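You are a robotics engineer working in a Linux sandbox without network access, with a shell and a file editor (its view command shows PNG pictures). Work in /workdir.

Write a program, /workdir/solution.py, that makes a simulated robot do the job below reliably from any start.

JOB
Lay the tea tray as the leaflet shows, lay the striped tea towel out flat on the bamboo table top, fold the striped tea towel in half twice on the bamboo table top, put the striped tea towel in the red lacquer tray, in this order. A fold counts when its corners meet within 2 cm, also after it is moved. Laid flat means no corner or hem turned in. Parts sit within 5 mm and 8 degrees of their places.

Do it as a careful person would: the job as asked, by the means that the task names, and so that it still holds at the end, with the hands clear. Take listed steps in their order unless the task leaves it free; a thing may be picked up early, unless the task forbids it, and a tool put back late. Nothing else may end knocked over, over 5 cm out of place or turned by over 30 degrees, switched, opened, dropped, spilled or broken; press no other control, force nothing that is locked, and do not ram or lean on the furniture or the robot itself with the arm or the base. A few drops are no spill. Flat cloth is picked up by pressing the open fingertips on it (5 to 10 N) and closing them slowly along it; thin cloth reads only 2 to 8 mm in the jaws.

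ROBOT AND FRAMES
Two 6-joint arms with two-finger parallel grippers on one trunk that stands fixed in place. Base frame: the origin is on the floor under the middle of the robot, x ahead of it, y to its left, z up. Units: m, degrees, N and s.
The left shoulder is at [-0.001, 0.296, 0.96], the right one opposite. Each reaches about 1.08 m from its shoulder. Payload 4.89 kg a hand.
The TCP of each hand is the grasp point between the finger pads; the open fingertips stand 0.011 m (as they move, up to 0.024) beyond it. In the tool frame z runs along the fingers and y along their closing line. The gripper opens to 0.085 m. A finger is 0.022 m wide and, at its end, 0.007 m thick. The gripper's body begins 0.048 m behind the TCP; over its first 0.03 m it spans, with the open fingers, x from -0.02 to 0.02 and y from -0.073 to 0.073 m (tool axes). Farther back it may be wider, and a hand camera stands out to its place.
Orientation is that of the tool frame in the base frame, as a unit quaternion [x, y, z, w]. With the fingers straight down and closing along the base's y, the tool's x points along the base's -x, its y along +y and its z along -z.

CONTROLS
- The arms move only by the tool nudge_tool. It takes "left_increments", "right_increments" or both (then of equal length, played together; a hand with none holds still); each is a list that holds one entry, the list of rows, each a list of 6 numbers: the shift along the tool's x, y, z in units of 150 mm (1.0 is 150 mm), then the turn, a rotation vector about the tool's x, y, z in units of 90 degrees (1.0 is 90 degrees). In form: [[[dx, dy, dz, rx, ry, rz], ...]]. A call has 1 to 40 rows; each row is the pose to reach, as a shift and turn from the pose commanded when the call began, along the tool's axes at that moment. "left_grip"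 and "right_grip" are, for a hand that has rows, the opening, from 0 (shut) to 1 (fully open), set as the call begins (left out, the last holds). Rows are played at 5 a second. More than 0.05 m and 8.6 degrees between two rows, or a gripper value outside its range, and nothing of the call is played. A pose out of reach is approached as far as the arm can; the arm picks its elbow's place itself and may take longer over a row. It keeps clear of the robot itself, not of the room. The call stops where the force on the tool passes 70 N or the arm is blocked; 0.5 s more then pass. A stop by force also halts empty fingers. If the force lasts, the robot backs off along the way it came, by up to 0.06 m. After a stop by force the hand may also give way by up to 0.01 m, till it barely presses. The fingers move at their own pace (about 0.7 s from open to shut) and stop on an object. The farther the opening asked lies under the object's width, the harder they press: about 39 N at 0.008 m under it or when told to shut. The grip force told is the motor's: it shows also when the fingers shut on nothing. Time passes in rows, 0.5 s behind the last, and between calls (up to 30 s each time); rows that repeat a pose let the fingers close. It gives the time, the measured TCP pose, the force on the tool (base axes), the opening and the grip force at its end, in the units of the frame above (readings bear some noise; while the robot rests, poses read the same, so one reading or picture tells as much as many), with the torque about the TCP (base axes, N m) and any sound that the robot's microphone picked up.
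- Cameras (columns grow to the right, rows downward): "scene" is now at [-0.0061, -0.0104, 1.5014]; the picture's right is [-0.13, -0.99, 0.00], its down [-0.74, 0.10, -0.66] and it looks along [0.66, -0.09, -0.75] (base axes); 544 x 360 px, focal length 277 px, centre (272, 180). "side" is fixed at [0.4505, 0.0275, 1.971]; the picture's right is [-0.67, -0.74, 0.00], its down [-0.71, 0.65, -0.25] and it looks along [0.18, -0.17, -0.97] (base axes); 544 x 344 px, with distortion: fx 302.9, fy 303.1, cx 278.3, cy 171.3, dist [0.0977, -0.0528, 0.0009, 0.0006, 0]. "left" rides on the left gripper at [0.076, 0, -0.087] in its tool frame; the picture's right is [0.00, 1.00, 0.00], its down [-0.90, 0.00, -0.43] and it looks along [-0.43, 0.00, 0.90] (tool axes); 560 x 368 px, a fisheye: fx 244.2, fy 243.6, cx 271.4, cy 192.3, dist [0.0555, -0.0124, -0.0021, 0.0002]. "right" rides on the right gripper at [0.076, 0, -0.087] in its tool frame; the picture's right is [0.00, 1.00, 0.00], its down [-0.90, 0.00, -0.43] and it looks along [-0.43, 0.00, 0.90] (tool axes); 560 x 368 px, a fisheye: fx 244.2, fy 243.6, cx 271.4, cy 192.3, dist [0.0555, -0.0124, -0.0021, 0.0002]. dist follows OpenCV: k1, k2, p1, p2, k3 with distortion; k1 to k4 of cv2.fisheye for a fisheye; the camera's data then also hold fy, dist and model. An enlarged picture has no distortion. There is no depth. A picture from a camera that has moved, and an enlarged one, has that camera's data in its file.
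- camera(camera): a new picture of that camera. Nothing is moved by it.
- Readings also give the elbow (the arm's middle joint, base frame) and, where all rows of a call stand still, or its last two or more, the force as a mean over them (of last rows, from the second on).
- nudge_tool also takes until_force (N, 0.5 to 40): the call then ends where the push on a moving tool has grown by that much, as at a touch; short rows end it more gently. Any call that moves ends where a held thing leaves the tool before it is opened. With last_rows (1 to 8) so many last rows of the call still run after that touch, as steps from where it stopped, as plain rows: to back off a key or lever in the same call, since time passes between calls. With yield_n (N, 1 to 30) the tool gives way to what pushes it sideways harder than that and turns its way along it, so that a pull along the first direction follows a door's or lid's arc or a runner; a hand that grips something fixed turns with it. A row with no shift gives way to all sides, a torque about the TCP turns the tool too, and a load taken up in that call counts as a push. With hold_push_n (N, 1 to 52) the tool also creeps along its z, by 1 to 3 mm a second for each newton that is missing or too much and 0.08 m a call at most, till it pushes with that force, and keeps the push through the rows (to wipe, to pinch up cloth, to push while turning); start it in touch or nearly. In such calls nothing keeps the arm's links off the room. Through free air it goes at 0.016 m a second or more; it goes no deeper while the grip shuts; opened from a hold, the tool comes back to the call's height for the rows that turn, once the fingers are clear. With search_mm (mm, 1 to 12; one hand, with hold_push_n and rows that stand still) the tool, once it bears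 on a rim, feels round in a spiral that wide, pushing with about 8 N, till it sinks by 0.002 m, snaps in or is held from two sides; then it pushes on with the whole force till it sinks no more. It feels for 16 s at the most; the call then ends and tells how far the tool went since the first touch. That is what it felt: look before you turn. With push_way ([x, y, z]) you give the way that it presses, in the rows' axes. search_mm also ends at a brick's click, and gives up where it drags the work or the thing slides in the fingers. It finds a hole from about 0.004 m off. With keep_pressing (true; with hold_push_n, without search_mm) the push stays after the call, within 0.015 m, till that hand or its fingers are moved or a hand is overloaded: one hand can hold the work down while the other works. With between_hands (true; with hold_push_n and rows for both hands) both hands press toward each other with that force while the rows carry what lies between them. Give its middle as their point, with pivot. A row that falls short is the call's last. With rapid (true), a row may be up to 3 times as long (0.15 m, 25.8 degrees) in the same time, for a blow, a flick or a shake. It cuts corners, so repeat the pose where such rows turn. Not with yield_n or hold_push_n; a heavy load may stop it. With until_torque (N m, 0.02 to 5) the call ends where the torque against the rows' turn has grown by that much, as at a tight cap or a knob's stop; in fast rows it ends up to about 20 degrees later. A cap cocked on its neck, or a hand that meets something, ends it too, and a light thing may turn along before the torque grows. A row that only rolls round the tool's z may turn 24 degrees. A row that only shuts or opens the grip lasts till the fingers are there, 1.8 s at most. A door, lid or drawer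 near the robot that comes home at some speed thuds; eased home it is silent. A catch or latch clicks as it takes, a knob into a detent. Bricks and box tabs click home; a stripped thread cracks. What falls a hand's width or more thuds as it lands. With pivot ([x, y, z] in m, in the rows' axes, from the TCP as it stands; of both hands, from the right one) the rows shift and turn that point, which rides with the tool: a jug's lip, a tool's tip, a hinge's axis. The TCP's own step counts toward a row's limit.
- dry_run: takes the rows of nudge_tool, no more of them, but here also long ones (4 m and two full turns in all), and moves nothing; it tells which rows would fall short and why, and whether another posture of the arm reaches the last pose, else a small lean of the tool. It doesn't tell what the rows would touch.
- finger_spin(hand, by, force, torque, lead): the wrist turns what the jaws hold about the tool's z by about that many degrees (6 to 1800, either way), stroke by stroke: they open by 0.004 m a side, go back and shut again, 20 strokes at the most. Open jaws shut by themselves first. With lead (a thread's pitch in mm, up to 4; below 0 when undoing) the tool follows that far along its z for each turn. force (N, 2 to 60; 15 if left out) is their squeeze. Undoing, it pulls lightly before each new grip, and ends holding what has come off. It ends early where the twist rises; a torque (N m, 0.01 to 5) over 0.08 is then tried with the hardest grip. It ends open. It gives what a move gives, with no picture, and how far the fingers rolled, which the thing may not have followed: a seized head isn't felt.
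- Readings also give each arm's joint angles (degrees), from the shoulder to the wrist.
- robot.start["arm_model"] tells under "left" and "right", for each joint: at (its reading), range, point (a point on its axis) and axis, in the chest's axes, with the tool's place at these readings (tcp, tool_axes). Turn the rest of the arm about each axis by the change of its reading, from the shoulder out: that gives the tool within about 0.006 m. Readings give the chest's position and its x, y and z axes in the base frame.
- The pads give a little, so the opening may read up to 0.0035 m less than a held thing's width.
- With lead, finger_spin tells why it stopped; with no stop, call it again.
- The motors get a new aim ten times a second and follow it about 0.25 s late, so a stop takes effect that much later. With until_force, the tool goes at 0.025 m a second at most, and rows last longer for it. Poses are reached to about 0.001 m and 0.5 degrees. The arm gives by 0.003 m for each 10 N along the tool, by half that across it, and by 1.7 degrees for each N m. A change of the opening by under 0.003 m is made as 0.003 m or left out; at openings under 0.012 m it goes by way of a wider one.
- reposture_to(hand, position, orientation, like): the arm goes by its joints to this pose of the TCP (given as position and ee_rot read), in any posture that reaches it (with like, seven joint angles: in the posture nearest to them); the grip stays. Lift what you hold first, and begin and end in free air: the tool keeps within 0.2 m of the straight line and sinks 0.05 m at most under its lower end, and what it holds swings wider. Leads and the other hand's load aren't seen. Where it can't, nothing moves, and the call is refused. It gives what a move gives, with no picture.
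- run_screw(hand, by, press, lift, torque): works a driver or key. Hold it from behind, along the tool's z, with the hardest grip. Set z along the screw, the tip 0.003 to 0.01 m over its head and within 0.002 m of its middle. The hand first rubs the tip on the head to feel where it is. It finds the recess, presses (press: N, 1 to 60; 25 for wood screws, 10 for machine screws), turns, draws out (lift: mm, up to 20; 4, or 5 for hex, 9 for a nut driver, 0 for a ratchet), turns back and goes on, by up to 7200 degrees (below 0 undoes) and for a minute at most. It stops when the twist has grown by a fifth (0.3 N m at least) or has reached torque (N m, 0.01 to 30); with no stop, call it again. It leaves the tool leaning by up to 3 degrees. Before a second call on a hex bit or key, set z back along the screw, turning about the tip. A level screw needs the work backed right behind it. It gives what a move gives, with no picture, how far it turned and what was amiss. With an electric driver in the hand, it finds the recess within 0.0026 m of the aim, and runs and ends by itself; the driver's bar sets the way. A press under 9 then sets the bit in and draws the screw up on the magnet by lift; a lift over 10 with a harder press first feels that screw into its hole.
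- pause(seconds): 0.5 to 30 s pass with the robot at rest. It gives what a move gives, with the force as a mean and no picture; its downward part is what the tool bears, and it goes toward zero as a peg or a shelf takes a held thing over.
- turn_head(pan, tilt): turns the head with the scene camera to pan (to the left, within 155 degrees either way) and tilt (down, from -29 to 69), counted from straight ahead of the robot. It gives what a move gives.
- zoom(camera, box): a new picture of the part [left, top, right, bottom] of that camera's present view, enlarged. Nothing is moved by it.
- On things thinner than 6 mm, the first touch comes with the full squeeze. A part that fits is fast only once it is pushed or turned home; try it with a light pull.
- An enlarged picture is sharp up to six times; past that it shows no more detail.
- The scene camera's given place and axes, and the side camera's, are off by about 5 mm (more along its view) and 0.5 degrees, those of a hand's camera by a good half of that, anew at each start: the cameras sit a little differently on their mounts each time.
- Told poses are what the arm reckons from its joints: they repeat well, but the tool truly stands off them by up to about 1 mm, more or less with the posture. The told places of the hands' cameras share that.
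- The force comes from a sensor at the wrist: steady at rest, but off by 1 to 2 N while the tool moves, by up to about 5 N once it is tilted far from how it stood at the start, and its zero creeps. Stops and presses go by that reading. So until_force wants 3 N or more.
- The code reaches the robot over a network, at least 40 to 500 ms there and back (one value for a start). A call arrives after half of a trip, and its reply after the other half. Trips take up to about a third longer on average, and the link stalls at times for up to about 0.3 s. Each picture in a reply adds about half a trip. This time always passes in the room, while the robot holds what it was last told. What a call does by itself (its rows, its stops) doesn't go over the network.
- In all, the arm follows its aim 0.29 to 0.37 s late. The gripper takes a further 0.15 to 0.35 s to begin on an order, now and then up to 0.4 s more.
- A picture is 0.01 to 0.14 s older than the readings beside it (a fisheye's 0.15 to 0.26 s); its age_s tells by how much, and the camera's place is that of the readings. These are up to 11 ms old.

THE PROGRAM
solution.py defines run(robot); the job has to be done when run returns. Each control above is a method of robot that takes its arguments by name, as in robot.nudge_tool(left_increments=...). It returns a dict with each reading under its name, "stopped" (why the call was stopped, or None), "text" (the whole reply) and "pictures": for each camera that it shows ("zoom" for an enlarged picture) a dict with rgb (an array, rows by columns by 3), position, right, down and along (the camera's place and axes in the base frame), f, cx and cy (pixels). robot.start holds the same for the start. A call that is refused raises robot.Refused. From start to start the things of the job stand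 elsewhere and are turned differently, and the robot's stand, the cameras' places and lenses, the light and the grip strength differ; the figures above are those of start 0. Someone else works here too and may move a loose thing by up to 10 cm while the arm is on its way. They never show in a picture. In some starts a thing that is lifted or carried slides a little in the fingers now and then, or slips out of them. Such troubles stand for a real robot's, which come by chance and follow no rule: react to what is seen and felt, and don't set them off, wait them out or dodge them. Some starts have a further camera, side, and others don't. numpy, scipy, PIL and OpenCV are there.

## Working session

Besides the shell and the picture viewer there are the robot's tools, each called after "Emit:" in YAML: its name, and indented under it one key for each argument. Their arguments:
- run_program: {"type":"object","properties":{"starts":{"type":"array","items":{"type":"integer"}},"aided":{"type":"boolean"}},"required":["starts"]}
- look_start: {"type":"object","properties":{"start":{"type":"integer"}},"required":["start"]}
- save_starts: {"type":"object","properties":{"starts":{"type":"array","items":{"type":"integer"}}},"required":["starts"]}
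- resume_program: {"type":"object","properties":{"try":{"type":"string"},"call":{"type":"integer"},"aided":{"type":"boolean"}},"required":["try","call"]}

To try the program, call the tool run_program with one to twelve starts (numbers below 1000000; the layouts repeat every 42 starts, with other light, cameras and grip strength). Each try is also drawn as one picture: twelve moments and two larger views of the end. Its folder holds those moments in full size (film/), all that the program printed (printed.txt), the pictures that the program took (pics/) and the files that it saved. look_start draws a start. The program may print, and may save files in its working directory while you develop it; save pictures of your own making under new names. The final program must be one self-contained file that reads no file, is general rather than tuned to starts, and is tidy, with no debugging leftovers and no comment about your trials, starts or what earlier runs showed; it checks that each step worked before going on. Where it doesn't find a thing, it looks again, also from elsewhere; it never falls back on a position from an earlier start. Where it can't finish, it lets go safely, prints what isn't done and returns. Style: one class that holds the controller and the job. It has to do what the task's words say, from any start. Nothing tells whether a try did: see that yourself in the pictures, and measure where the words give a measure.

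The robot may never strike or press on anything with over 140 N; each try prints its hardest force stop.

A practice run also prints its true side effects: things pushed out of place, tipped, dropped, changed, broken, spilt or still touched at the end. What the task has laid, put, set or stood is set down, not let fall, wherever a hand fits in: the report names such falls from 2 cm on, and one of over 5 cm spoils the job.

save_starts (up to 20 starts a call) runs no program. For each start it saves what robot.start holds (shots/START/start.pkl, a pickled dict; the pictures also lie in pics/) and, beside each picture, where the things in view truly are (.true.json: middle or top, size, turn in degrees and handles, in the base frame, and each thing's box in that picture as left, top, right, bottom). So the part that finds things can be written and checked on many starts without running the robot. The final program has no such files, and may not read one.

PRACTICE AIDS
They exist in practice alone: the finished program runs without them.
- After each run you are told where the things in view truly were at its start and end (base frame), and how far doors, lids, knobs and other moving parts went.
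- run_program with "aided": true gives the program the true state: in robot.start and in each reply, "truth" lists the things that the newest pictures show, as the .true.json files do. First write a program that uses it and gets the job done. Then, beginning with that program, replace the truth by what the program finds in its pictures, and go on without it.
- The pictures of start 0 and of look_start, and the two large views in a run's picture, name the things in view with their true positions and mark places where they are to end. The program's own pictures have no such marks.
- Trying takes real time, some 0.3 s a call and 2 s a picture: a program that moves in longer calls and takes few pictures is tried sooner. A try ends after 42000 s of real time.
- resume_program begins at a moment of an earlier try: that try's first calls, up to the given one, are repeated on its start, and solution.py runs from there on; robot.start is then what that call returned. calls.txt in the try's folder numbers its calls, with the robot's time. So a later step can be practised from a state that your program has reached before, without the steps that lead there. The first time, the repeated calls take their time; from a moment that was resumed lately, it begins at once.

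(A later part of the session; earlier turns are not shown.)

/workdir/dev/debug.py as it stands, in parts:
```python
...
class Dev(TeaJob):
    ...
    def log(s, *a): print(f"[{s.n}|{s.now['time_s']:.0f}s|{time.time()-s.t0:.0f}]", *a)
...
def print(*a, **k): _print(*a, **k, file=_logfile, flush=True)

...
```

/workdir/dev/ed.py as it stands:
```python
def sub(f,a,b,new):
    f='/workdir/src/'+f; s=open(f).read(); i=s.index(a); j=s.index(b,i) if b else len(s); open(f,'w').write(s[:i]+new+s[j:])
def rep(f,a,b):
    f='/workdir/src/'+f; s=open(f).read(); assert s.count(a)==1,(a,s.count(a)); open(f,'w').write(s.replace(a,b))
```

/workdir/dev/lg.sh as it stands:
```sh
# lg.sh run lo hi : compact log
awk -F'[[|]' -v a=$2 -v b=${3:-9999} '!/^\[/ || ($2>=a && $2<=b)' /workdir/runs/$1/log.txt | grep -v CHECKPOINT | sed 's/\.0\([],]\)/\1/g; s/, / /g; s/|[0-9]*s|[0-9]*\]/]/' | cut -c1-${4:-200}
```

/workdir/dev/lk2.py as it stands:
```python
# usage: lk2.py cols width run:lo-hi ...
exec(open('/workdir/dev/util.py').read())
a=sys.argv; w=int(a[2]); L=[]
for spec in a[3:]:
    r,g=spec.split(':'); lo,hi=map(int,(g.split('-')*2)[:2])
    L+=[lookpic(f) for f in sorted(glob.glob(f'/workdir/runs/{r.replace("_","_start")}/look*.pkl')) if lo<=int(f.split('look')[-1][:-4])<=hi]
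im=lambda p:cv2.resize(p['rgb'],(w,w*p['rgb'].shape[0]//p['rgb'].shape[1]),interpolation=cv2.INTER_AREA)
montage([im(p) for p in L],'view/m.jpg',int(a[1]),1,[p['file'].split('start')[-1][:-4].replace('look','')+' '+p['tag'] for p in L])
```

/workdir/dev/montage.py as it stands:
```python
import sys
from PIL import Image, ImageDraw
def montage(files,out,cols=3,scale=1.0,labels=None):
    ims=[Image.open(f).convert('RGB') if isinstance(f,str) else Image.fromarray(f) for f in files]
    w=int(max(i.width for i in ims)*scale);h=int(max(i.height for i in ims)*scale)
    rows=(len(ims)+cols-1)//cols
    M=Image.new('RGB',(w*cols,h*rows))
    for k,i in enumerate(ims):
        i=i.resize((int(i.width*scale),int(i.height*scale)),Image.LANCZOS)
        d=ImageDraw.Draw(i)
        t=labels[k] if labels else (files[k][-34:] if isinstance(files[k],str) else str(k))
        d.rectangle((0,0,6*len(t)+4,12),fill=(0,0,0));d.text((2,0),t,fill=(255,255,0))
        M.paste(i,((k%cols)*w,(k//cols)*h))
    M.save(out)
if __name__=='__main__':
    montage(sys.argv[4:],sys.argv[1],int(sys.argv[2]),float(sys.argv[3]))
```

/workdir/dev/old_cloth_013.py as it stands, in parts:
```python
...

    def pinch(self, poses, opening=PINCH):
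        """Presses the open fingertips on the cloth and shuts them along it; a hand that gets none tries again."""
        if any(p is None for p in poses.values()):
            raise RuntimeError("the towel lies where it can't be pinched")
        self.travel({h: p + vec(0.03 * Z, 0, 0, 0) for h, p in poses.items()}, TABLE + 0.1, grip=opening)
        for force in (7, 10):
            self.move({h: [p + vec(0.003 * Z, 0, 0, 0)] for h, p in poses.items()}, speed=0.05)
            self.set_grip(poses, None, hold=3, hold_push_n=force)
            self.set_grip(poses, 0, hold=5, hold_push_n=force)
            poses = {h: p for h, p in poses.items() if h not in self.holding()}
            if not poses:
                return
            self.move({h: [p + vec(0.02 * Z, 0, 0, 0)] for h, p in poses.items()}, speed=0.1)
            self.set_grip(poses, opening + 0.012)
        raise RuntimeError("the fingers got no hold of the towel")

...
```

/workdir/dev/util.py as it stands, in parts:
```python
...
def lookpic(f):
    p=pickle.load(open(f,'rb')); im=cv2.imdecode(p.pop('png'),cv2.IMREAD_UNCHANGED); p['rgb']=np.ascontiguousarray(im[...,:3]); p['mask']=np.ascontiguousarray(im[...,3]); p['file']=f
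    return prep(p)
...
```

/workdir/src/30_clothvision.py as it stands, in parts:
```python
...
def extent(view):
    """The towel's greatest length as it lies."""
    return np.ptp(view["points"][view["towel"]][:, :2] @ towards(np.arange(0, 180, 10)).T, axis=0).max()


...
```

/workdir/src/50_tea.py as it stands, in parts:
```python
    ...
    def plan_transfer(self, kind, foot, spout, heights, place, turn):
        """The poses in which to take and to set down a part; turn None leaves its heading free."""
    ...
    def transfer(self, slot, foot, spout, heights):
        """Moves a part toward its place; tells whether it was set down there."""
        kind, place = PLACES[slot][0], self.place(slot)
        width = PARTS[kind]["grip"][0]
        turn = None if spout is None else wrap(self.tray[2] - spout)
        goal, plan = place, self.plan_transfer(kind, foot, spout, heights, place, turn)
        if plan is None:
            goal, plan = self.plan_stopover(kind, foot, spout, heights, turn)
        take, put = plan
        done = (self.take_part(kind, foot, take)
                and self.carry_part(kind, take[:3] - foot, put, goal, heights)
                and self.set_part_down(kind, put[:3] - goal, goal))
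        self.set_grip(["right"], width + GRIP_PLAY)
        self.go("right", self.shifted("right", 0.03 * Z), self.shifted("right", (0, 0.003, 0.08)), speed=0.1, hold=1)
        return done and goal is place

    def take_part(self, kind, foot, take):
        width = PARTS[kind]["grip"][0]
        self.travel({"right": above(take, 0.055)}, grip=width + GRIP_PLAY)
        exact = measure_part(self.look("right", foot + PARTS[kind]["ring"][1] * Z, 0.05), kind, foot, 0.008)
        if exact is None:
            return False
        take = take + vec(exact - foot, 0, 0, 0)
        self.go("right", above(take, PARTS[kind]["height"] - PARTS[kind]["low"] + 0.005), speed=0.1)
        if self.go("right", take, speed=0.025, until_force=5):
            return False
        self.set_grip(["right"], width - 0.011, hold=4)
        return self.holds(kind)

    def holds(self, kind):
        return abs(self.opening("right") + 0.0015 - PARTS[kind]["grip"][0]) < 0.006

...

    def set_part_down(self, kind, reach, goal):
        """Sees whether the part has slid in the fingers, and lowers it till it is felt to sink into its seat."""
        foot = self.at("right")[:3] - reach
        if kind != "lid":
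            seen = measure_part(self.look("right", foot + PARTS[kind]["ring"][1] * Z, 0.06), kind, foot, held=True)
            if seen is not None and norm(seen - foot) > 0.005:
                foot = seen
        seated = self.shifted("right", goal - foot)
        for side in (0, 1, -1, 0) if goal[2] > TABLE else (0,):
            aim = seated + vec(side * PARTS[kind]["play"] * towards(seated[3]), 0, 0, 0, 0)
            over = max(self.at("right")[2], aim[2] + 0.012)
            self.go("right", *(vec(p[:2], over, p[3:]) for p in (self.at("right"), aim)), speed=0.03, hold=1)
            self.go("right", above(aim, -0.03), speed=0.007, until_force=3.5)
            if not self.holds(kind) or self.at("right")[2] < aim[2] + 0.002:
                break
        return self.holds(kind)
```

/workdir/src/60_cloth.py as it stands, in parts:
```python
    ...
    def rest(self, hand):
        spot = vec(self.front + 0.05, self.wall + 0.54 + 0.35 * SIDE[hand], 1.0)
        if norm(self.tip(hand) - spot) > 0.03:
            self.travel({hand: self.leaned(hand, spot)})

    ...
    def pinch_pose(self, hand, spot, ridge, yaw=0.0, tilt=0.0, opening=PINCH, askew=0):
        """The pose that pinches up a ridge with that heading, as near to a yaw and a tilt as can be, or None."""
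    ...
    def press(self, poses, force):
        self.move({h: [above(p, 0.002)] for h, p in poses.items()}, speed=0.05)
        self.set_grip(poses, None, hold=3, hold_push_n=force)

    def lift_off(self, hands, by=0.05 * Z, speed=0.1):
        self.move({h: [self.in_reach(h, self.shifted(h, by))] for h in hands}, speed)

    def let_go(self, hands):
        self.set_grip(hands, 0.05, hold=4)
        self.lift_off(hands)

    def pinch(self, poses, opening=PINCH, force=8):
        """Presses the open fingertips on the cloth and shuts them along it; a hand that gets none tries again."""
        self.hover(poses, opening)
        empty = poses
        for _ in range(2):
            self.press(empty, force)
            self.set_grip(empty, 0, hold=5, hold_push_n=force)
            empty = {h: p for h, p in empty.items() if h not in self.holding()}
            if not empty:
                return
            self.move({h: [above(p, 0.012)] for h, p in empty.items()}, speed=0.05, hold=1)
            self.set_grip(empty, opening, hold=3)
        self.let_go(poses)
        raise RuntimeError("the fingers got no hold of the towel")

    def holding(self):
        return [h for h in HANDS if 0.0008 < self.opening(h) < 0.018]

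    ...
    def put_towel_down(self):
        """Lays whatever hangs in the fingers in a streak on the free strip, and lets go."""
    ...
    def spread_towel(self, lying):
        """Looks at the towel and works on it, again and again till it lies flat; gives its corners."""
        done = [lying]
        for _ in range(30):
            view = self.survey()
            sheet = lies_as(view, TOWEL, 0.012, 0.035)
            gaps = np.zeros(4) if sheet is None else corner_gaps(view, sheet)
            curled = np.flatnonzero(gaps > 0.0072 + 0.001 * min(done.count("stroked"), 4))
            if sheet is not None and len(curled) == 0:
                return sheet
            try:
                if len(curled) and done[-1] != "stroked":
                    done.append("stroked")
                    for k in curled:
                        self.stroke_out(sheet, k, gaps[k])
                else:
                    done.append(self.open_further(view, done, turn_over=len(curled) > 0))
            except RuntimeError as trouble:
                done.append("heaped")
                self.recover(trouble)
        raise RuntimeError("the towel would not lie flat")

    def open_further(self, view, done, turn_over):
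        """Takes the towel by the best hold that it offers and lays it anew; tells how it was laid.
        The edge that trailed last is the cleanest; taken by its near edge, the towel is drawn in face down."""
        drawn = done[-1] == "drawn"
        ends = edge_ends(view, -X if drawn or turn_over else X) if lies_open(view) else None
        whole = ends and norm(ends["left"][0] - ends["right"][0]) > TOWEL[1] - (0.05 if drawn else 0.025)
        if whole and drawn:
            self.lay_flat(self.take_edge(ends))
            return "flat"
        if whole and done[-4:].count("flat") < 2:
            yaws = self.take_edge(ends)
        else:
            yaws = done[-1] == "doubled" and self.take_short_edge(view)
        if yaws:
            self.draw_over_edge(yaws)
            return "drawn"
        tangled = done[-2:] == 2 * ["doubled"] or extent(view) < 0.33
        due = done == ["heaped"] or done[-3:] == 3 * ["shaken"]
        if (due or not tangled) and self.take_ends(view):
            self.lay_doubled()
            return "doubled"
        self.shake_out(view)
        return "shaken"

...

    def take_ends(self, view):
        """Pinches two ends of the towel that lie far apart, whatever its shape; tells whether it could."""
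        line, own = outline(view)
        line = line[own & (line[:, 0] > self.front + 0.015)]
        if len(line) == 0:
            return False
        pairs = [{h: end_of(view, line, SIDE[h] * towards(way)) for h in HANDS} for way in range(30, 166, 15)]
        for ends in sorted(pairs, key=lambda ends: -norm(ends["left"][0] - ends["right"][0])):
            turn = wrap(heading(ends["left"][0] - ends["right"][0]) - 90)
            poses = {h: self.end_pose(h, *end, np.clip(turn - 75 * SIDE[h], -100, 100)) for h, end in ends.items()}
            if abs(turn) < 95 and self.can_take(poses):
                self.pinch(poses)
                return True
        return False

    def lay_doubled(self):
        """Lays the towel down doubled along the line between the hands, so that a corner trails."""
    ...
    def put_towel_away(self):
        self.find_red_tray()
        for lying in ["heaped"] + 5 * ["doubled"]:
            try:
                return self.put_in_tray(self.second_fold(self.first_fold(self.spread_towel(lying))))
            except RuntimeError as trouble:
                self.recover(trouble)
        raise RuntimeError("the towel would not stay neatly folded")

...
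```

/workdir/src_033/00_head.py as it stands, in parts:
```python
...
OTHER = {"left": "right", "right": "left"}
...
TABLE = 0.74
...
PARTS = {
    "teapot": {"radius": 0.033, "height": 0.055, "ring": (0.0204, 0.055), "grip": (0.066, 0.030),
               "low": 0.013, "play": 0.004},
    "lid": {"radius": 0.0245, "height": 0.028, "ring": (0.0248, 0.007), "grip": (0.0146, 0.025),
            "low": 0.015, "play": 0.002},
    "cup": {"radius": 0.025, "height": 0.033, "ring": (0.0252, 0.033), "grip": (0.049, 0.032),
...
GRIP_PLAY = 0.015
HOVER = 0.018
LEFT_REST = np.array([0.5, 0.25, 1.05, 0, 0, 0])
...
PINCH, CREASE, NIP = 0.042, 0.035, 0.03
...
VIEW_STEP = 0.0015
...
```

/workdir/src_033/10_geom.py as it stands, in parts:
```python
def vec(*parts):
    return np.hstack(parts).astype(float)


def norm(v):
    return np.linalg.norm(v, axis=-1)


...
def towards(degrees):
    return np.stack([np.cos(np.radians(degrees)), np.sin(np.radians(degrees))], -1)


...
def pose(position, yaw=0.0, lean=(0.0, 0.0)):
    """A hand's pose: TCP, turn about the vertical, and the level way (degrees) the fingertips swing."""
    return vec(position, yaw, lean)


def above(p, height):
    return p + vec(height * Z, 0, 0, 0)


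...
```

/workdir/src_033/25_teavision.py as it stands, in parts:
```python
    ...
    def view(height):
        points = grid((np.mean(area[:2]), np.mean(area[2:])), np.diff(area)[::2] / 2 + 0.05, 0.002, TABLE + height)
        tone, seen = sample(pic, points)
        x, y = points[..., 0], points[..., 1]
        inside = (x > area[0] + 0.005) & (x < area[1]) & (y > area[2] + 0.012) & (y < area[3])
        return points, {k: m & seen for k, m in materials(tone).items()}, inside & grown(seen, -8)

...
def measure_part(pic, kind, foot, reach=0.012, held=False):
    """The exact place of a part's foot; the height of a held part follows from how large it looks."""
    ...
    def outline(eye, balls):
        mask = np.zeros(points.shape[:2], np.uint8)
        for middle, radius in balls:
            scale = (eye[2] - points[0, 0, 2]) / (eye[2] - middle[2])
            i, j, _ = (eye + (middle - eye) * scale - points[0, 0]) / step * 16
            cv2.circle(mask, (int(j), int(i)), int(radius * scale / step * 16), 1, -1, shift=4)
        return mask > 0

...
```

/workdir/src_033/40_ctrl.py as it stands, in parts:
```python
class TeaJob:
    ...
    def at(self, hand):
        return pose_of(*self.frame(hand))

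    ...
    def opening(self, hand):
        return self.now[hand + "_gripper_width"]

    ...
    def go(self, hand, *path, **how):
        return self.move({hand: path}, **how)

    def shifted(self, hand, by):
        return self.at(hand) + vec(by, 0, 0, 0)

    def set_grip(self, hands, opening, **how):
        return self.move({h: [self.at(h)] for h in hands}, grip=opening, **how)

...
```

```bash
cd /workdir && sh dev/lg.sh 033_start24 0 222 190 | head -70; cat runs/033_start24/printed.txt | tail -30 | cut -c1-250; ls runs/033_start24 | head -20
```

```text
[15] locate [0 'pic' 0] -> [[0.5511 -0.4787 0.74] 87 'arr(401 561)']
[20] take_part ['teapot' [0.5511 -0.4787 0.74] [0.5512 -0.4774 0.7736 87 -1.0467 -19.9726]] -> True
[24] set_part_down ['teapot' [0 0.0013 0.0336] [0.6845 -0.4927 0.758]] -> True
[31] locate [1 'pic' 0] -> [[0.5389 -0.1936 0.74] None 'arr(401 561)']
[36] take_part ['lid' [0.5389 -0.1936 0.74] [0.5406 -0.1876 0.7822 75 -5.1764 -19.3185]] -> False
[44] inspect_tray [[0.683 -0.4369 89.3973]] -> None
[46] locate [1 'pic' 1] -> [[0.4932 -0.2599 0.74] None 'arr(401 561)']
[51] take_part ['lid' [0.4932 -0.2599 0.74] [0.4948 -0.2538 0.7822 75 -5.1764 -19.3185]] -> True
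[54] set_part_down ['lid' [0.0016 0.0061 0.0422] [0.6857 -0.4944 0.806]] -> True
[61] locate [2 'pic' 0] -> [[0.5383 -0.3652 0.74] None 'arr(401 561)']
[66] take_part ['cup' [0.5383 -0.3652 0.74] [0.5386 -0.3651 0.7757 30 -4.3301 -2.5]] -> True
[70] set_part_down ['cup' [0.0003 0.0002 0.0357] [0.7124 -0.3878 0.758]] -> True
[77] locate [3 'pic' 0] -> [[0.47 -0.5124 0.74] None 'arr(401 561)']
[82] take_part ['cup' [0.47 -0.5124 0.74] [0.469 -0.5108 0.7772 -60 10 -17.3205]] -> True
[86] set_part_down ['cup' [-0.0018 0.0005 0.0372] [0.6535 -0.4205 0.758]] -> True
[93] locate [4 'pic' 0] -> [[0.4287 -0.3845 0.74] None 'arr(401 561)']
[98] take_part ['cup' [0.4287 -0.3845 0.74] [0.4289 -0.3848 0.7757 -45 -3.5355 3.5355]] -> True
[108] set_part_down ['cup' [0.0002 -0.0002 0.0357] [0.6522 -0.3581 0.758]] -> True
[117] inspect_tray [[0.6866 -0.4412 90.1642]] -> None
[119] locate [4 'pic' 0] -> [[0.6552 -0.3564 0.758] None 'arr(401 561)']
[124] take_part ['cup' [0.6552 -0.3564 0.758] [0.6554 -0.3567 0.7937 -60 -2.5 4.3301]] -> True
[128] set_part_down ['cup' [0.0002 -0.0003 0.0357] [0.6522 -0.3581 0.758]] -> True
[137] inspect_tray [[0.6823 -0.439 89.1642]] -> None
[139] locate [4 'pic' 0] -> [[0.6526 -0.3553 0.758] None 'arr(401 561)']
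[141] take_part ['cup' [0.6526 -0.3553 0.758] [0.6525 -0.355 0.7937 105 1.2941 -4.8296]] -> False
[149] inspect_tray [[0.6824 -0.4377 88.1642]] -> None
[151] locate [4 'pic' 1] -> [[0.6527 -0.3553 0.758] None 'arr(401 561)']
[153] take_part ['cup' [0.6527 -0.3553 0.758] [0.6526 -0.355 0.7937 105 1.2941 -4.8296]] -> False
[161] inspect_tray [[0.6874 -0.4379 91.1642]] -> None
[163] locate [4 'pic' 2] -> [[0.6527 -0.3552 0.758] None 'arr(401 561)']
[165] take_part ['cup' [0.6527 -0.3552 0.758] [0.6526 -0.3549 0.7937 105 1.2941 -4.8296]] -> False
[173] inspect_tray [[0.6874 -0.4379 91.1642]] -> None
[175] locate [4 'pic' 3] -> [[0.6526 -0.3556 0.758] None 'arr(401 561)']
[177] take_part ['cup' [0.6526 -0.3556 0.758] [0.6525 -0.3552 0.7937 105 1.2941 -4.8296]] -> False
[185] inspect_tray [[0.6836 -0.4387 90.1642]] -> None
[187] locate [4 'pic' 4] -> [[0.6528 -0.3554 0.758] None 'arr(401 561)']
[189] take_part ['cup' [0.6528 -0.3554 0.758] [0.6527 -0.3551 0.7937 105 1.2941 -4.8296]] -> False
[197] inspect_tray [[0.6836 -0.4387 90.1642]] -> None
[199] locate [4 'pic' 5] -> [[0.6528 -0.3553 0.758] None 'arr(401 561)']
[201] take_part ['cup' [0.6528 -0.3553 0.758] [0.6527 -0.355 0.7937 105 1.2941 -4.8296]] -> False
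[209] inspect_tray [[0.6831 -0.4403 90.1642]] -> None
[211] locate [4 'pic' 6] -> [[0.6528 -0.3554 0.758] None 'arr(401 561)']
[213] take_part ['cup' [0.6528 -0.3554 0.758] [0.6527 -0.355 0.7937 105 1.2941 -4.8296]] -> False
[221] inspect_tray [[0.6681 -0.4387 76.1642]] -> None
[221] lay_tea_tray [] -> None
calls.txt
film
film.png
log.txt
look003.pkl
look005.pkl
look007.pkl
look009.pkl
look011.pkl
look013.pkl
look015.pkl
look017.pkl
look022.pkl
look027.pkl
look029.pkl
look031.pkl
look033.pkl
look040.pkl
look042.pkl
look044.pkl
```

```bash
cd /workdir && python3 - <<'EOF'
exec(open('/workdir/dev/util.py').read())
import os
for f in sorted(glob.glob('runs/033_start24/look*.pkl')):
    n=int(f[-7:-4])
    if n in (9,27,57,73,89,95,100,111,117,121,126,131,137,141,221,431,434,436,437):
        p=lookpic(f); print(n,p['tag'],{k:[(np.round(1000*np.array(t.get('centre',t.get('top')))).astype(int).tolist(),t.get('turn_deg',t.get('yaw_deg',t.get('turn')))) for t in v] for k,v in p['truth'].items() if 'cup' in k or 'tea tray' in k})
print(p['truth'].keys()); print([v for k,v in p['truth'].items() if 'cup' in k or 'tray' in k])
EOF
python3 dev/lk2.py 4 480 033_24:95-141; sed -n 98,130p runs/033_start24/calls.txt | cut -c1-200
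```

```text
9  {'tea tray': [([684, -435, 751], None)], 'small tea cup': [([469, -513, 756], None), ([427, -385, 756], None), ([537, -365, 756], None)]}
27 lay_tea_tray {'tea tray': [([684, -435, 751], None)], 'small tea cup': [([469, -513, 756], None), ([427, -385, 756], None), ([537, -365, 756], None)]}
57 lay_tea_tray {'tea tray': [([684, -435, 751], None)], 'small tea cup': [([469, -513, 756], None), ([427, -385, 756], None), ([537, -365, 756], None)]}
73 lay_tea_tray {'tea tray': [([684, -435, 751], None)], 'small tea cup': [([469, -513, 756], None), ([427, -385, 756], None), ([711, -389, 774], None)]}
89 lay_tea_tray {'tea tray': [([684, -435, 751], None)], 'small tea cup': [([652, -420, 774], None), ([427, -385, 756], None), ([711, -389, 774], None)]}
95 take_part {'tea tray': [([684, -435, 751], None)], 'small tea cup': [([652, -420, 774], None), ([427, -385, 756], None), ([711, -389, 774], None)]}
100 set_part_down {'tea tray': [([684, -435, 751], None)], 'small tea cup': [([652, -420, 774], None), ([650, -356, 792], None), ([711, -389, 774], None)]}
111 lay_tea_tray {'tea tray': [([684, -435, 751], None)], 'small tea cup': [([653, -420, 774], None), ([653, -359, 777], None), ([711, -389, 774], None)]}
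117 inspect_tray {'tea tray': [([684, -435, 751], None)], 'small tea cup': [([653, -420, 774], None), ([653, -359, 777], None), ([711, -389, 774], None)]}
121 take_part {'tea tray': [([684, -435, 751], None)], 'small tea cup': [([653, -420, 774], None), ([653, -359, 777], None), ([711, -389, 774], None)]}
126 set_part_down {'tea tray': [([684, -435, 751], None)], 'small tea cup': [([653, -420, 774], None), ([651, -359, 795], None), ([711, -389, 774], None)]}
131 lay_tea_tray {'tea tray': [([684, -435, 751], None)], 'small tea cup': [([653, -420, 774], None), ([651, -358, 777], None), ([711, -389, 774], None)]}
137 inspect_tray {'tea tray': [([684, -435, 751], None)], 'small tea cup': [([653, -420, 774], None), ([651, -358, 777], None), ([711, -389, 774], None)]}
141 take_part {'tea tray': [([684, -435, 751], None)], 'small tea cup': [([653, -420, 774], None), ([651, -358, 777], None), ([711, -389, 774], None)]}
221 inspect_tray {'tea tray': [([684, -435, 751], None)], 'small tea cup': [([653, -420, 774], None), ([651, -358, 777], None), ([711, -389, 774], None)]}
431 put_in_tray {'tea tray': [([684, -435, 751], None)], 'small tea cup': [([653, -420, 774], None), ([651, -358, 777], None), ([711, -389, 774], None)]}
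437 inspect_tray {'tea tray': [([684, -435, 751], None)], 'small tea cup': [([653, -420, 774], None), ([651, -358, 777], None), ([711, -389, 774], None)]}
dict_keys(['clay teapot', 'teapot lid', 'towel tray', 'tea tray', 'small tea cup', 'bamboo table top', 'striped tea towel', 'red lacquer tray', 'leaflet'])
[[{'name': 'towel tray', 'top': [0.528, 0.183, 0.744], 'size': [0.207, 0.237], 'yaw': -87.0}], [{'name': 'tea tray', 'centre': [0.684, -0.435, 0.751], 'size': [0.225, 0.14, 0.023], 'yaw': -90.0, 'tilt': 0, 'foot_top_z': [0.74, 0.763]}], [{'name': 'small tea cup', 'centre': [0.653, -0.42, 0.774], 'size': [0.05, 0.049, 0.033], 'yaw': -60.0, 'tilt': 0, 'foot_top_z': [0.758, 0.791]}, {'name': 'small tea cup', 'centre': [0.651, -0.358, 0.777], 'size': [0.05, 0.049, 0.033], 'yaw': 84.0, 'tilt': 11, 'foot_top_z': [0.755, 0.798]}, {'name': 'small tea cup', 'centre': [0.711, -0.389, 0.774], 'size': [0.05, 0.049, 0.033], 'yaw': 121.0, 'tilt': 0, 'foot_top_z': [0.758, 0.791]}], [{'name': 'red lacquer tray', 'centre': [0.528, 0.183, 0.749], 'size': [0.215, 0.245, 0.018], 'yaw': -87.0, 'tilt': 0, 'foot_top_z': [0.74, 0.758]}]]
98 221.1 s nudge_tool
99 227.3 s nudge_tool
100 227.5 s zoom
101 229.3 s nudge_tool
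102 232.6 s nudge_tool
103 234.1 s nudge_tool
104 235.8 s nudge_tool
105 237.5 s nudge_tool
106 239.1 s nudge_tool
107 240.6 s nudge_tool
108 242.3 s nudge_tool
109 244.0 s nudge_tool
110 246.3 s nudge_tool
111 246.5 s zoom
112 249.4 s nudge_tool
113 249.6 s camera
114 253.1 s nudge_tool
115 253.3 s zoom
116 257.0 s nudge_tool
117 257.2 s zoom
118 261.1 s nudge_tool
119 261.3 s zoom
120 266.2 s nudge_tool
121 266.4 s zoom
122 268.0 s nudge_tool
123 270.1 s nudge_tool
124 272.4 s nudge_tool
125 274.3 s nudge_tool
126 274.5 s zoom
127 275.9 s nudge_tool
128 280.0 s nudge_tool
129 281.5 s nudge_tool
130 283.8 s nudge_tool
```

View /workdir/view/m.jpg

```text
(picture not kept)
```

```bash
cd /workdir && cat src/25_teavision.py
```

```text
def find_table(pic):
    """The x of the table's front edge and the y of its right edge, which stands at the wall."""
    points = grid((0.65, -0.25), (0.45, 0.65), 0.002, TABLE)
    tone, seen = sample(pic, points)
    wood = materials(tone)["wood"] & seen
    top = largest(grown(grown(grown(wood, 1), -10), 9))
    edges = []
    for axis in (0, 1):
        border = top & (np.cumsum(top, axis) == 1) & np.roll(seen & ~wood, 6, axis)
        votes = ndimage.gaussian_filter1d(border.sum(1 - axis).astype(float), 1.5)
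        edges.append(points[0, 0, axis] + (votes.argmax() - 0.5) * 0.002 if votes.max() > 12 else None)
    return edges


def on_tray(tray, local, height):
    """Base-frame places of points given in the axes of the tea tray (x, y, heading)."""
    flat = tray[:2] + np.atleast_2d(local) @ rot(Z, tray[2])[:2, :2].T
    return np.c_[flat, np.full(len(flat), TABLE + height)]


def place_of(tray, slot):
    _, recess, height = PLACES[slot]
    return on_tray(tray, RECESSES[recess], height)[0]


def raised(pic, foot, height):
    """Where a part stands that is seen at a foot on the table, if in truth it stands that much higher."""
    eye = pic["position"]
    return vec(foot[:2] + (eye - foot)[:2] * height / (eye[2] - TABLE - 0.03), TABLE + height)


def find_tea_tray(pic, parts=(), was=None):
    """The tea tray's rough place (x, y, heading), by the pattern of its recesses and of the parts in them."""
    points = grid((0.7, -0.25), (0.35, 0.55), 0.002, TABLE + TRAY_TOP)
    tone, seen = sample(pic, points)
    dark = seen & (tone[..., 0] < 0.72 * cv2.morphologyEx(tone[..., 0], cv2.MORPH_CLOSE, disc(17)))
    large, small = (np.reshape(round_spots(dark, points, RECESS_RADII[cups], 0.6) + [
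        raised(pic, foot, RECESS_FLOOR) for kind, foot in parts if (kind == "cup") == cups], (-1, 3))[:, :2]
        for cups in (0, 1))
    best = (0.03, None)
    for angle in range(-180, 180) if was is None else was[2] + np.arange(-50, 51):
        middles = [s - p for s, p in zip((large, small, small, small), RECESSES @ rot(Z, angle)[:2, :2].T)]
        for middle in np.vstack(middles[:2]):
            hits = np.array([m[norm(m - middle).argmin()] for m in middles if len(m)])
            hits = hits[norm(hits - middle) < 0.011]
            if len(hits) == 4 or len(hits) == 3 and was is not None and norm(middle - was[:2]) < 0.12:
                cost = norm(hits - hits.mean(0)).sum() + 0.02 * (4 - len(hits))
                best = min(best, (cost, vec(hits.mean(0), angle)), key=lambda b: b[0])
    return best[1]


def fit_tray(tray, marks):
    """The tray's place that best fits some measured middles, given by the numbers of their recesses."""
    def misses(v):
        return np.ravel([(on_tray(v, RECESSES[i], 0)[0] - mark)[:2] for i, mark in marks.items()])

    return optimize.least_squares(misses, tray, x_scale=(0.001, 0.001, 1)).x


def tray_shift(tray, other):
    return norm(on_tray(tray, RECESSES, 0) - on_tray(other, RECESSES, 0)).max()


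def find_recesses(pic, tray, reach=0.012):
    """The middles of those recesses that lie open in a picture, by their numbers."""
    rings = [fit_ring(pic, p, r, lambda tone: np.log(tone[..., 0] + 0.3), reach)
             for p, r in zip(on_tray(tray, RECESSES, TRAY_TOP), RECESS_RADII)]
    return {i: ring[0] for i, ring in enumerate(rings) if ring and abs(ring[1] - RECESS_RADII[i]) < 0.0015}


def fit_mount(pics, tray):
    """How a hand's camera sits on its mount, and the tray's place, from several views of the recesses."""
    views = [(pic, i, project(pic, p)) for pic in pics for i, p in find_recesses(pic, tray).items()]
    if len(views) < 3 * len(pics):
        return None

    def misses(v):
        places = on_tray(tray + v[6:], RECESSES, TRAY_TOP)
        angles = [(project(remounted(pic, v[:6]), places[i]) - pixel) / pic["f"] for pic, i, pixel in views]
        return vec(np.ravel(angles) / 0.001, v[:3] / 0.004, v[3:6] / 0.005)

    fit = optimize.least_squares(misses, np.zeros(9), loss="soft_l1", x_scale=vec(np.full(8, 0.003), 1))
    return (fit.x[:6], tray + fit.x[6:]) if np.abs(fit.fun).max() < 8 else None


def find_parts(pic, area):
    """Rough places of the tea things within an area (front, back, right, left): (kind, foot)."""
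    def view(height):
        points = grid((np.mean(area[:2]), np.mean(area[2:])), np.diff(area)[::2] / 2 + 0.05, 0.002, TABLE + height)
        tone, seen = sample(pic, points)
        x, y = points[..., 0], points[..., 1]
        inside = (x > area[0] + 0.005) & (x < area[1]) & (y > area[2] + 0.012) & (y < area[3])
        return points, {k: m & seen for k, m in materials(tone).items()}, inside & grown(seen, -8)

    points, made, inside = view(0.033)
    cups = round_spots(made["pale"] & ~grown(made["teal"], 1), points, 0.025, 0.55, inside)
    lacquer = grown(grown(made["red"], -20), 32)
    pots = round_spots(made["clay"] & ~lacquer, points, 0.034, 0.62, inside)
    points, made, inside = view(0.011)
    lids = round_spots(made["clay"] & ~lacquer, points, 0.0245, 0.55, inside)
    depth = [np.percentile(sample(pic, grid(p, 0.016, 0.002, TABLE + 0.055))[0][..., 0], 30) for p in pots]
    pots = [pots[i] for i in np.argsort(depth)[:1]]
    lids = [p for p in lids if all(norm(p[:2] - q[:2]) > 0.045 for q in pots)]
    return [(kind, vec(p[:2], TABLE)) for kind, spots in (("teapot", pots), ("lid", lids), ("cup", cups)) for p in spots]


def find_knob(pic, foot, reach):
    """The exact place of the lid's foot, by the round edges of its knob, or None."""
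    step, top = 0.0004, foot + 0.0265 * Z
    points = grid(top, 0.026, step, top[2])
    tone, seen = sample(pic, points)
    gx, gy = np.gradient(cv2.GaussianBlur(np.log(tone.sum(-1)), (0, 0), 1.0))
    edges = ((gx + 1j * gy) * grown(seen, -2)) ** 2
    edges /= np.abs(edges) + np.percentile(np.abs(edges), 85) + 1e-12
    x, y = np.mgrid[-25:26, -25:26] * step
    band = np.abs(np.hypot(x, y) - 0.0062) < 0.0017
    kernel = band * np.exp(2j * np.arctan2(y, x)) / band.sum()
    votes = cv2.filter2D(edges.real, -1, kernel.real) + cv2.filter2D(edges.imag, -1, kernel.imag)
    votes *= norm(points - top) < reach
    return vec(points.reshape(-1, 3)[votes.argmax(), :2], foot[2]) if votes.max() > 0.28 else None


def measure_part(pic, kind, foot, reach=0.012, held=False):
    """The exact place of a part's foot; the height of a held part follows from how large it looks."""
    if kind == "lid" and foot[2] > TABLE + LID_SEAT:
        return find_knob(pic, foot, reach)
    radius, height = PARTS[kind]["ring"]
    shade = {"teapot": lambda tone: np.log(tone[..., 0] + 0.1), "lid": lambda tone: -clay_share(tone),
             "cup": lambda tone: -np.log(tone[..., 2] + 0.1) - hues(tone)[0]}[kind]
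    ring = fit_ring(pic, foot + height * Z, radius, shade, reach)
    if ring is None or abs(ring[1] - radius) > 0.0025:
        return None
    scale = radius / ring[1] if held else 1.0
    return pic["position"] + (ring[0] - pic["position"]) * scale - height * Z


def teapot_limbs(foot, spout):
    """Spout and handle as balls (middle, radius), for a spout that points to that heading."""
    balls = np.vstack([np.linspace(a, b, 6) for limb in (SPOUT, HANDLE) for a, b in zip(limb, limb[1:])])
    return [(foot + vec(towards(spout) * out, up), radius) for out, up, radius in balls]


def find_spout(pics, foot):
    """The heading of the teapot's spout, and by how much (mm2) it fits better than the opposite one."""
    step, headings = 0.0007, np.arange(-180, 180, 1.5)
    points = grid(foot, 0.095, step, foot[2] + 0.03)
    body = [(foot + h * Z, np.interp(h, (0.006, 0.017, 0.038, 0.052), (0.023, 0.034, 0.034, 0.024)))
            for h in np.arange(0, 0.056, 0.003)]

    def outline(eye, balls):
        mask = np.zeros(points.shape[:2], np.uint8)
        for middle, radius in balls:
            scale = (eye[2] - points[0, 0, 2]) / (eye[2] - middle[2])
            i, j, _ = (eye + (middle - eye) * scale - points[0, 0]) / step * 16
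            cv2.circle(mask, (int(j), int(i)), int(radius * scale / step * 16), 1, -1, shift=4)
        return mask > 0

    scores = np.zeros(len(headings))
    for pic in pics:
        tone, seen = sample(pic, points)
        gain = (2 * clay_share(tone) - 0.8) * (seen & ~outline(pic["position"], body))
        scores += [gain[outline(pic["position"], teapot_limbs(foot, a))].sum() for a in headings]
    scores = ndimage.gaussian_filter1d(scores, 1, mode="wrap") * (1000 * step) ** 2
    best = headings[scores.argmax()]
    return best, scores.max() - scores[np.abs(wrap(headings - best)) > 90].max()


def find_leaflet(pic, behind):
    """The x at which the leaflet begins, seen in a picture that shows the table beyond x = behind."""
    points = grid((behind + 0.1, pic["position"][1]), (0.1, 0.4), 0.002, TABLE)
    tone, seen = sample(pic, points)
    made = materials(tone)
    paper = grown(grown(made["pale"] & seen & ~grown(made["teal"], 8), -2), 2)
    paper &= np.maximum.accumulate(made["wood"] & seen, axis=0)
    return points[paper.sum(1) > 8, 0, 0].min(initial=behind + 0.08)


def map_points():
    return grid((0.7, -0.15), (0.5, 0.7), MAP_STEP, TABLE)


def map_height(heights, points):
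    """What a height map holds at some points."""
    cells = np.round((points[..., :2] - (0.2, -0.85)) / MAP_STEP).astype(int)
    return heights[tuple(np.moveaxis(np.clip(cells, 0, np.array(heights.shape) - 1), -1, 0))]


def widened(heights, by):
    return cv2.dilate(heights, disc(by / MAP_STEP))


def hold_pose(kind, foot, yaw, tilt, higher=0.0):
    """The pose of a hand that holds a part, tilted about the line between its pads."""
    width, height = PARTS[kind]["grip"]
    p = pose(foot + height * Z, yaw, towards(yaw) * tilt)
    across, upright = np.abs(towards(90 - tilt))
    beyond = (height - PARTS[kind]["low"] - higher - 0.011 * across) / upright
    return p + vec(axes(p)[:, 2] * (beyond - fingertip(width)), 0, 0, 0)
```

```bash
cd /workdir && python3 - <<'EOF'
exec(open('/workdir/dev/util.py').read())
import re,os
for d in sorted(glob.glob('runs/033*')+glob.glob('runs/025*')):
    L=open(d+'/log.txt').read().splitlines(); row=d[5:]+' '
    for i,l in enumerate(L):
        if '] set_part_down' in l:
            n=int(l[1:].split('|')[0]); a=eval(l.split('set_part_down')[1].split('->')[0]); j=max(k for k in range(i) if '] take_part' in L[k]); m=int(L[j][1:].split('|')[0])
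            row+=f' {a[0][0]}{n-m}'+('' if 'True' in l else 'F')+('s' if a[2][2]<.741 else '')
            f=[k for k in range(m,n) if os.path.exists(f'{d}/look{k:03d}.pkl')]
            if f:
                p=lookpic(f'{d}/look{f[0]:03d}.pkl'); foot=np.array(p['now']['right_position'])-a[1]; s=measure_part(p,a[0],foot,held=True)
                T=p['truth'][{'cup':'small tea cup','teapot':'clay teapot'}[a[0]]]; t=min(T,key=lambda t:norm(np.array(t['centre'])-foot))
                if s is None or norm(s-foot)>.003 or t['tilt']>2: row+='(%s tilt %d)'%(None if s is None else np.round(1000*(s-foot)).astype(int).tolist(),t['tilt'])
    p=lookpic(sorted(glob.glob(d+'/look*.pkl'))[-1]); row+=' | end tilts '+str([t['tilt'] for k in ('clay teapot','teapot lid','small tea cup') for t in p['truth'][k]])
    print(row)
EOF
```

```text
025_start0  t4 l3 c4 c8(None tilt 0) c4(None tilt 0) | end tilts [0, 0, 0, 0, 0]
025_start1  t4 l3 c4 c4 c4 | end tilts [0, 0, 0, 0, 0]
025_start13  t4 l3 c4 c4 c4(None tilt 0) | end tilts [0, 0, 0, 0, 0]
025_start17  t4 l3 c4 c4 c4 | end tilts [0, 0, 0, 0, 0]
025_start21  t4 l3 c4(None tilt 4) c4 c4 | end tilts [0, 0, 0, 0, 0]
025_start3  t4 l3 c4(None tilt 0) c4 c6(None tilt 0) | end tilts [0, 0, 0, 0, 0]
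025_start4  t4 l3 c4 c4(None tilt 0) c4 | end tilts [0, 0, 0, 0, 0]
025_start5  t4s t4 l3 c4 c4 c4 | end tilts [0, 0, 0, 0, 0]
025_start6  | end tilts [0, 0, 0, 0, 0]
025_start7  t4 l3 c4 c4(None tilt 1) c4 | end tilts [0, 0, 0, 0, 0]
025_start8  t4 l3 c4 c4 c4 | end tilts [0, 0, 0, 0, 0]
025_start9  t4 l3 c4 c4 c4 | end tilts [0, 0, 0, 0, 0]
033_start10  t4 l4 c4 c4 c4 | end tilts [0, 0, 0, 0, 0]
033_start11  t4 l3 c4 c4 c4 | end tilts [0, 0, 0, 0, 0]
033_start12  t4 l3 c4 c4(None tilt 1) c4 | end tilts [0, 0, 0, 0, 0]
033_start14  t4 l3 c4 c4 c4 | end tilts [0, 0, 0, 0, 0]
033_start15  t4 l3 c4 c4(None tilt 0) c4 | end tilts [0, 0, 0, 0, 0]
033_start18  t4 l3 c4 c4 c4(None tilt 5) | end tilts [0, 0, 0, 0, 0]
033_start2  t4 l3 c4 c4 c4 | end tilts [0, 0, 0, 0, 0]
033_start21  t4 l3 c4 c4 c4([0, 1, 0] tilt 4) | end tilts [0, 0, 0, 0, 0]
033_start24  t4 l3 c4 c4(None tilt 1) c10([-2, 6, 6] tilt 0) c4(None tilt 12) | end tilts [0, 0, 0, 11, 0]
033_start29  t4 l3 c4 c4 c4 | end tilts [0, 0, 0, 0, 0]
033_start31  t4 l3 c4 c4 c4 | end tilts [0, 0, 0, 0, 0]
033_start6  t4s t4 l3 c4 c4 c4 | end tilts [0, 0, 0, 0, 0]
```

```bash
cd /workdir/dev && cat > p_tmp.py <<'EOF'
from ed import *
sub('50_tea.py','    def set_part_down',None,'''    def set_part_down(self, kind, put):
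        """Lowers the part into its seat; if it has slid in the fingers and won't sink, feels for the deepest spot."""
        aims = [put + pose(vec(side * PARTS[kind]["play"] * towards(put[3]), 0)) for side in (0, 1, -1, 2, -2)]
        heights = []
        for aim in aims:
            heights.append(self.lower_part(aim))
            if not self.holds(kind) or heights[-1] < put[2] + 0.002:
                break
        else:
            self.lower_part(aims[np.argmax(np.array(heights) < min(heights) + 0.0015)])
        return self.holds(kind)

    def lower_part(self, aim):
        """Lowers the hand at a pose till the part touches; tells how high the hand then is."""
        lifted = self.shifted("right", 0.007 * Z)
        self.go("right", lifted, vec(aim[:2], lifted[2], aim[3:]), speed=0.03, hold=1)
        self.go("right", above(aim, -0.03), speed=0.007, until_force=3.5)
        return self.at("right")[2]
''')
rep('50_tea.py','self.set_part_down(kind, put[:3] - goal, goal))','self.set_part_down(kind, put))')
rep('50_tea.py','''        """Moves a part toward its place; tells whether it was set down there."""''','''        """Moves a part toward its place; tells whether it was set down there.
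        One that sits badly on the tray may be leaning, so it is first stood on the table."""''')
rep('50_tea.py','''        goal, plan = place, self.plan_transfer(kind, foot, spout, heights, place, turn)
''','''        goal, plan = place, None if foot[2] > TABLE + 0.01 else self.plan_transfer(kind, foot, spout, heights, place, turn)
''')
rep('50_tea.py','''        if exact is None:
            return False
        take = take + vec(exact - foot, 0, 0, 0)
''','''        if exact is not None:
            take = take + pose(exact - foot)
        elif foot[2] < TABLE + 0.01:
            return False
''')
sub('25_teavision.py','def measure_part','    if kind == "lid" and','''def measure_part(pic, kind, foot, reach):
    """The exact place of the foot of a part that stands within reach of the given one, or None."""
''')
sub('25_teavision.py','    if ring is None or abs(ring[1] - radius) > 0.0025:','\n\ndef teapot_limbs','''    return ring[0] - height * Z if ring and abs(ring[1] - radius) < 0.0025 else None
''')
sub('60_cloth.py','        tangled = done[-2:]','    def take_ends','''        stretched = done[-1] != "doubled" and extent(view) > 0.38 or done[-4:] == 2 * ["shaken", "trailed"]
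        if (stretched or done[-1] in ("heaped", "drawn")) and self.take_ends(view):
            self.lay_doubled()
            return "doubled"
        trailed = done[-1] in ("doubled", "shaken")
        if trailed:
            self.take_outermost(view, 20, 0.01)
        else:
            self.take_top_layer(view)
        self.put_towel_down()
        return "trailed" if trailed else "shaken"

    def take_outermost(self, view, way, inset):
        """Pinches the towel with one hand, as far out toward a heading as can be, that far inside its outline."""
        depth = VIEW_STEP * ndimage.distance_transform_edt(view["towel"])
        cloth = view["points"][depth > min(inset, 0.8 * depth.max())][:, :2]
        for spot in cloth[np.argsort(-cloth @ towards(way))][::150]:
            hand = "left" if spot[1] > self.lane + 0.15 else "right"
            p = self.pinch_pose(hand, spot, way, askew=90)
            if p is not None:
                self.rest(OTHER[hand])
                self.pinch({hand: p})
                return hand
        raise RuntimeError("the towel lies where it can't be pinched")

    def take_top_layer(self, view):
        """Pinches one layer alone if it can, so that the folds fall open when it is lifted."""
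        for way in (135, 45, -45):
            if self.holding():
                self.let_go(self.holding())
            hand = self.take_outermost(view, way, 0.035)
            self.lift_off([hand], 0.03 * Z)
            if self.opening(hand) < 0.0028:
                return

''')
rep('60_cloth.py','''                done.append("heaped")
''','''                done.append("shaken")
''')
rep('60_cloth.py','["heaped"] + 5 * ["doubled"]','["heaped"] + 5 * ["folded"]')
rep('60_cloth.py','def pinch(self, poses, opening=PINCH, force=8):','def pinch(self, poses, opening=PINCH):')
rep('60_cloth.py','''            self.press(empty, force)
            self.set_grip(empty, 0, hold=5, hold_push_n=force)''','''            self.press(empty, 8)
            self.set_grip(empty, 0, hold=5, hold_push_n=8)''')
rep('00_head.py','HOVER = 0.018','HOVER = 0.016')
EOF
python3 p_tmp.py; cd ..; grep -n "measure_part(" src/*.py | cut -c1-170; sh dev/lg.sh 033_start21 268 300 200; python3 dev/lk2.py 3 600 033_21:277-286; cat dev/t33.py
```

```text
src/25_teavision.py:125:def measure_part(pic, kind, foot, reach):
src/50_tea.py:149:                foot = measure_part(pic, kind, place_of(rough, slot), 0.008)
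src/50_tea.py:171:            foot = measure_part(near, kind, rough, 0.02)
src/50_tea.py:191:        foot, play = measure_part(pic, kind, place, 0.008), max(PARTS[kind]["play"], 0.0036)
src/50_tea.py:264:        exact = measure_part(self.look("right", foot + PARTS[kind]["ring"][1] * Z, 0.05), kind, foot, 0.008)
Beginning the towel anew: the fold came out uneven.
[268] TOWEL check1 [[329 561 1] [324 560 3] [31 589 4] [37 591 3]] 0.51 0.756 [0.0853 0.0849]
[268] SHEET True ([295 174 301 175] 0.0038 [2 4 2 4]) area 1.000
[277] TOWEL check1 [[282 569 1] [277 567 3] [-19 573 -2] [-14 575 0]] 0.5 0.756 [0.0853 0.0849]
[277] SHEET True ([287 176 300 175] 0.017 [6 5 2 7]) area 0.982
[277] JUT {'left': -0.0193 'right': -0.0201}
[284] TOWEL faces [[282 568 1] [277 567 3] [-17 576 26] [-12 575 22]] 0.5 0.766 [0.0025 0]
[284]    tips [[-11 561 6] [-14 420 5]] [[-0.3 -2.3 4.8] [0.9 -0.9 1.8]]
Beginning the towel anew: the fingers missed the towel's end.
[290] put_towel_down [] -> None
[293] find_red_tray [] -> [[0.5562 0.0701] -7.8291]
[300] pinch {'left': [0.5215 -0.2308 0.7658 0 0 0]}  [0.0019]
Traceback (most recent call last):
  File "solution.py" line 1737 in run
    s.work(); s.log('END')
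    ~~~~~~^^
  File "solution.py" line 1599 in work
    step()
    ~~~~^^
  File "solution.py" line 1584 in put_towel_away
    return self.put_in_tray(self.second_fold(self.first_fold(self.spread_towel())))
                                                             ~~~~~~~~~~~~~~~~~^^
  File "solution.py" line 1316 in spread_towel
    sheet = lies_as(view TOWEL 0.012)
  File "solution.py" line 1719 in lies_as
    if time.time()-S.t0>LIMIT and size.prod()>.1: raise KeyError('time')
                                                  ^^^^^^^^^^^^^^^^^^^^^^
KeyError: 'time'

from fake import *
for F,W in ((.335,-.69),(.38,-.64),(.43,-.59)):
  s=fake(F,W,(.23,.76),-24); print(F,W)
  for lean in (45,40):
    for way in (-70,-80,-88):
        p=pose((F-.015,s.lane+.112,TABLE-.028),way-90,lean*towards(way)); p=p-pose(axes(p)@(0,-.03,fingertip(.06)))
        j=s.posture('left',p); print(lean,way,j,None if j is None else forward(s.arm['left'],j)[2][3:5].round(3).tolist())
```

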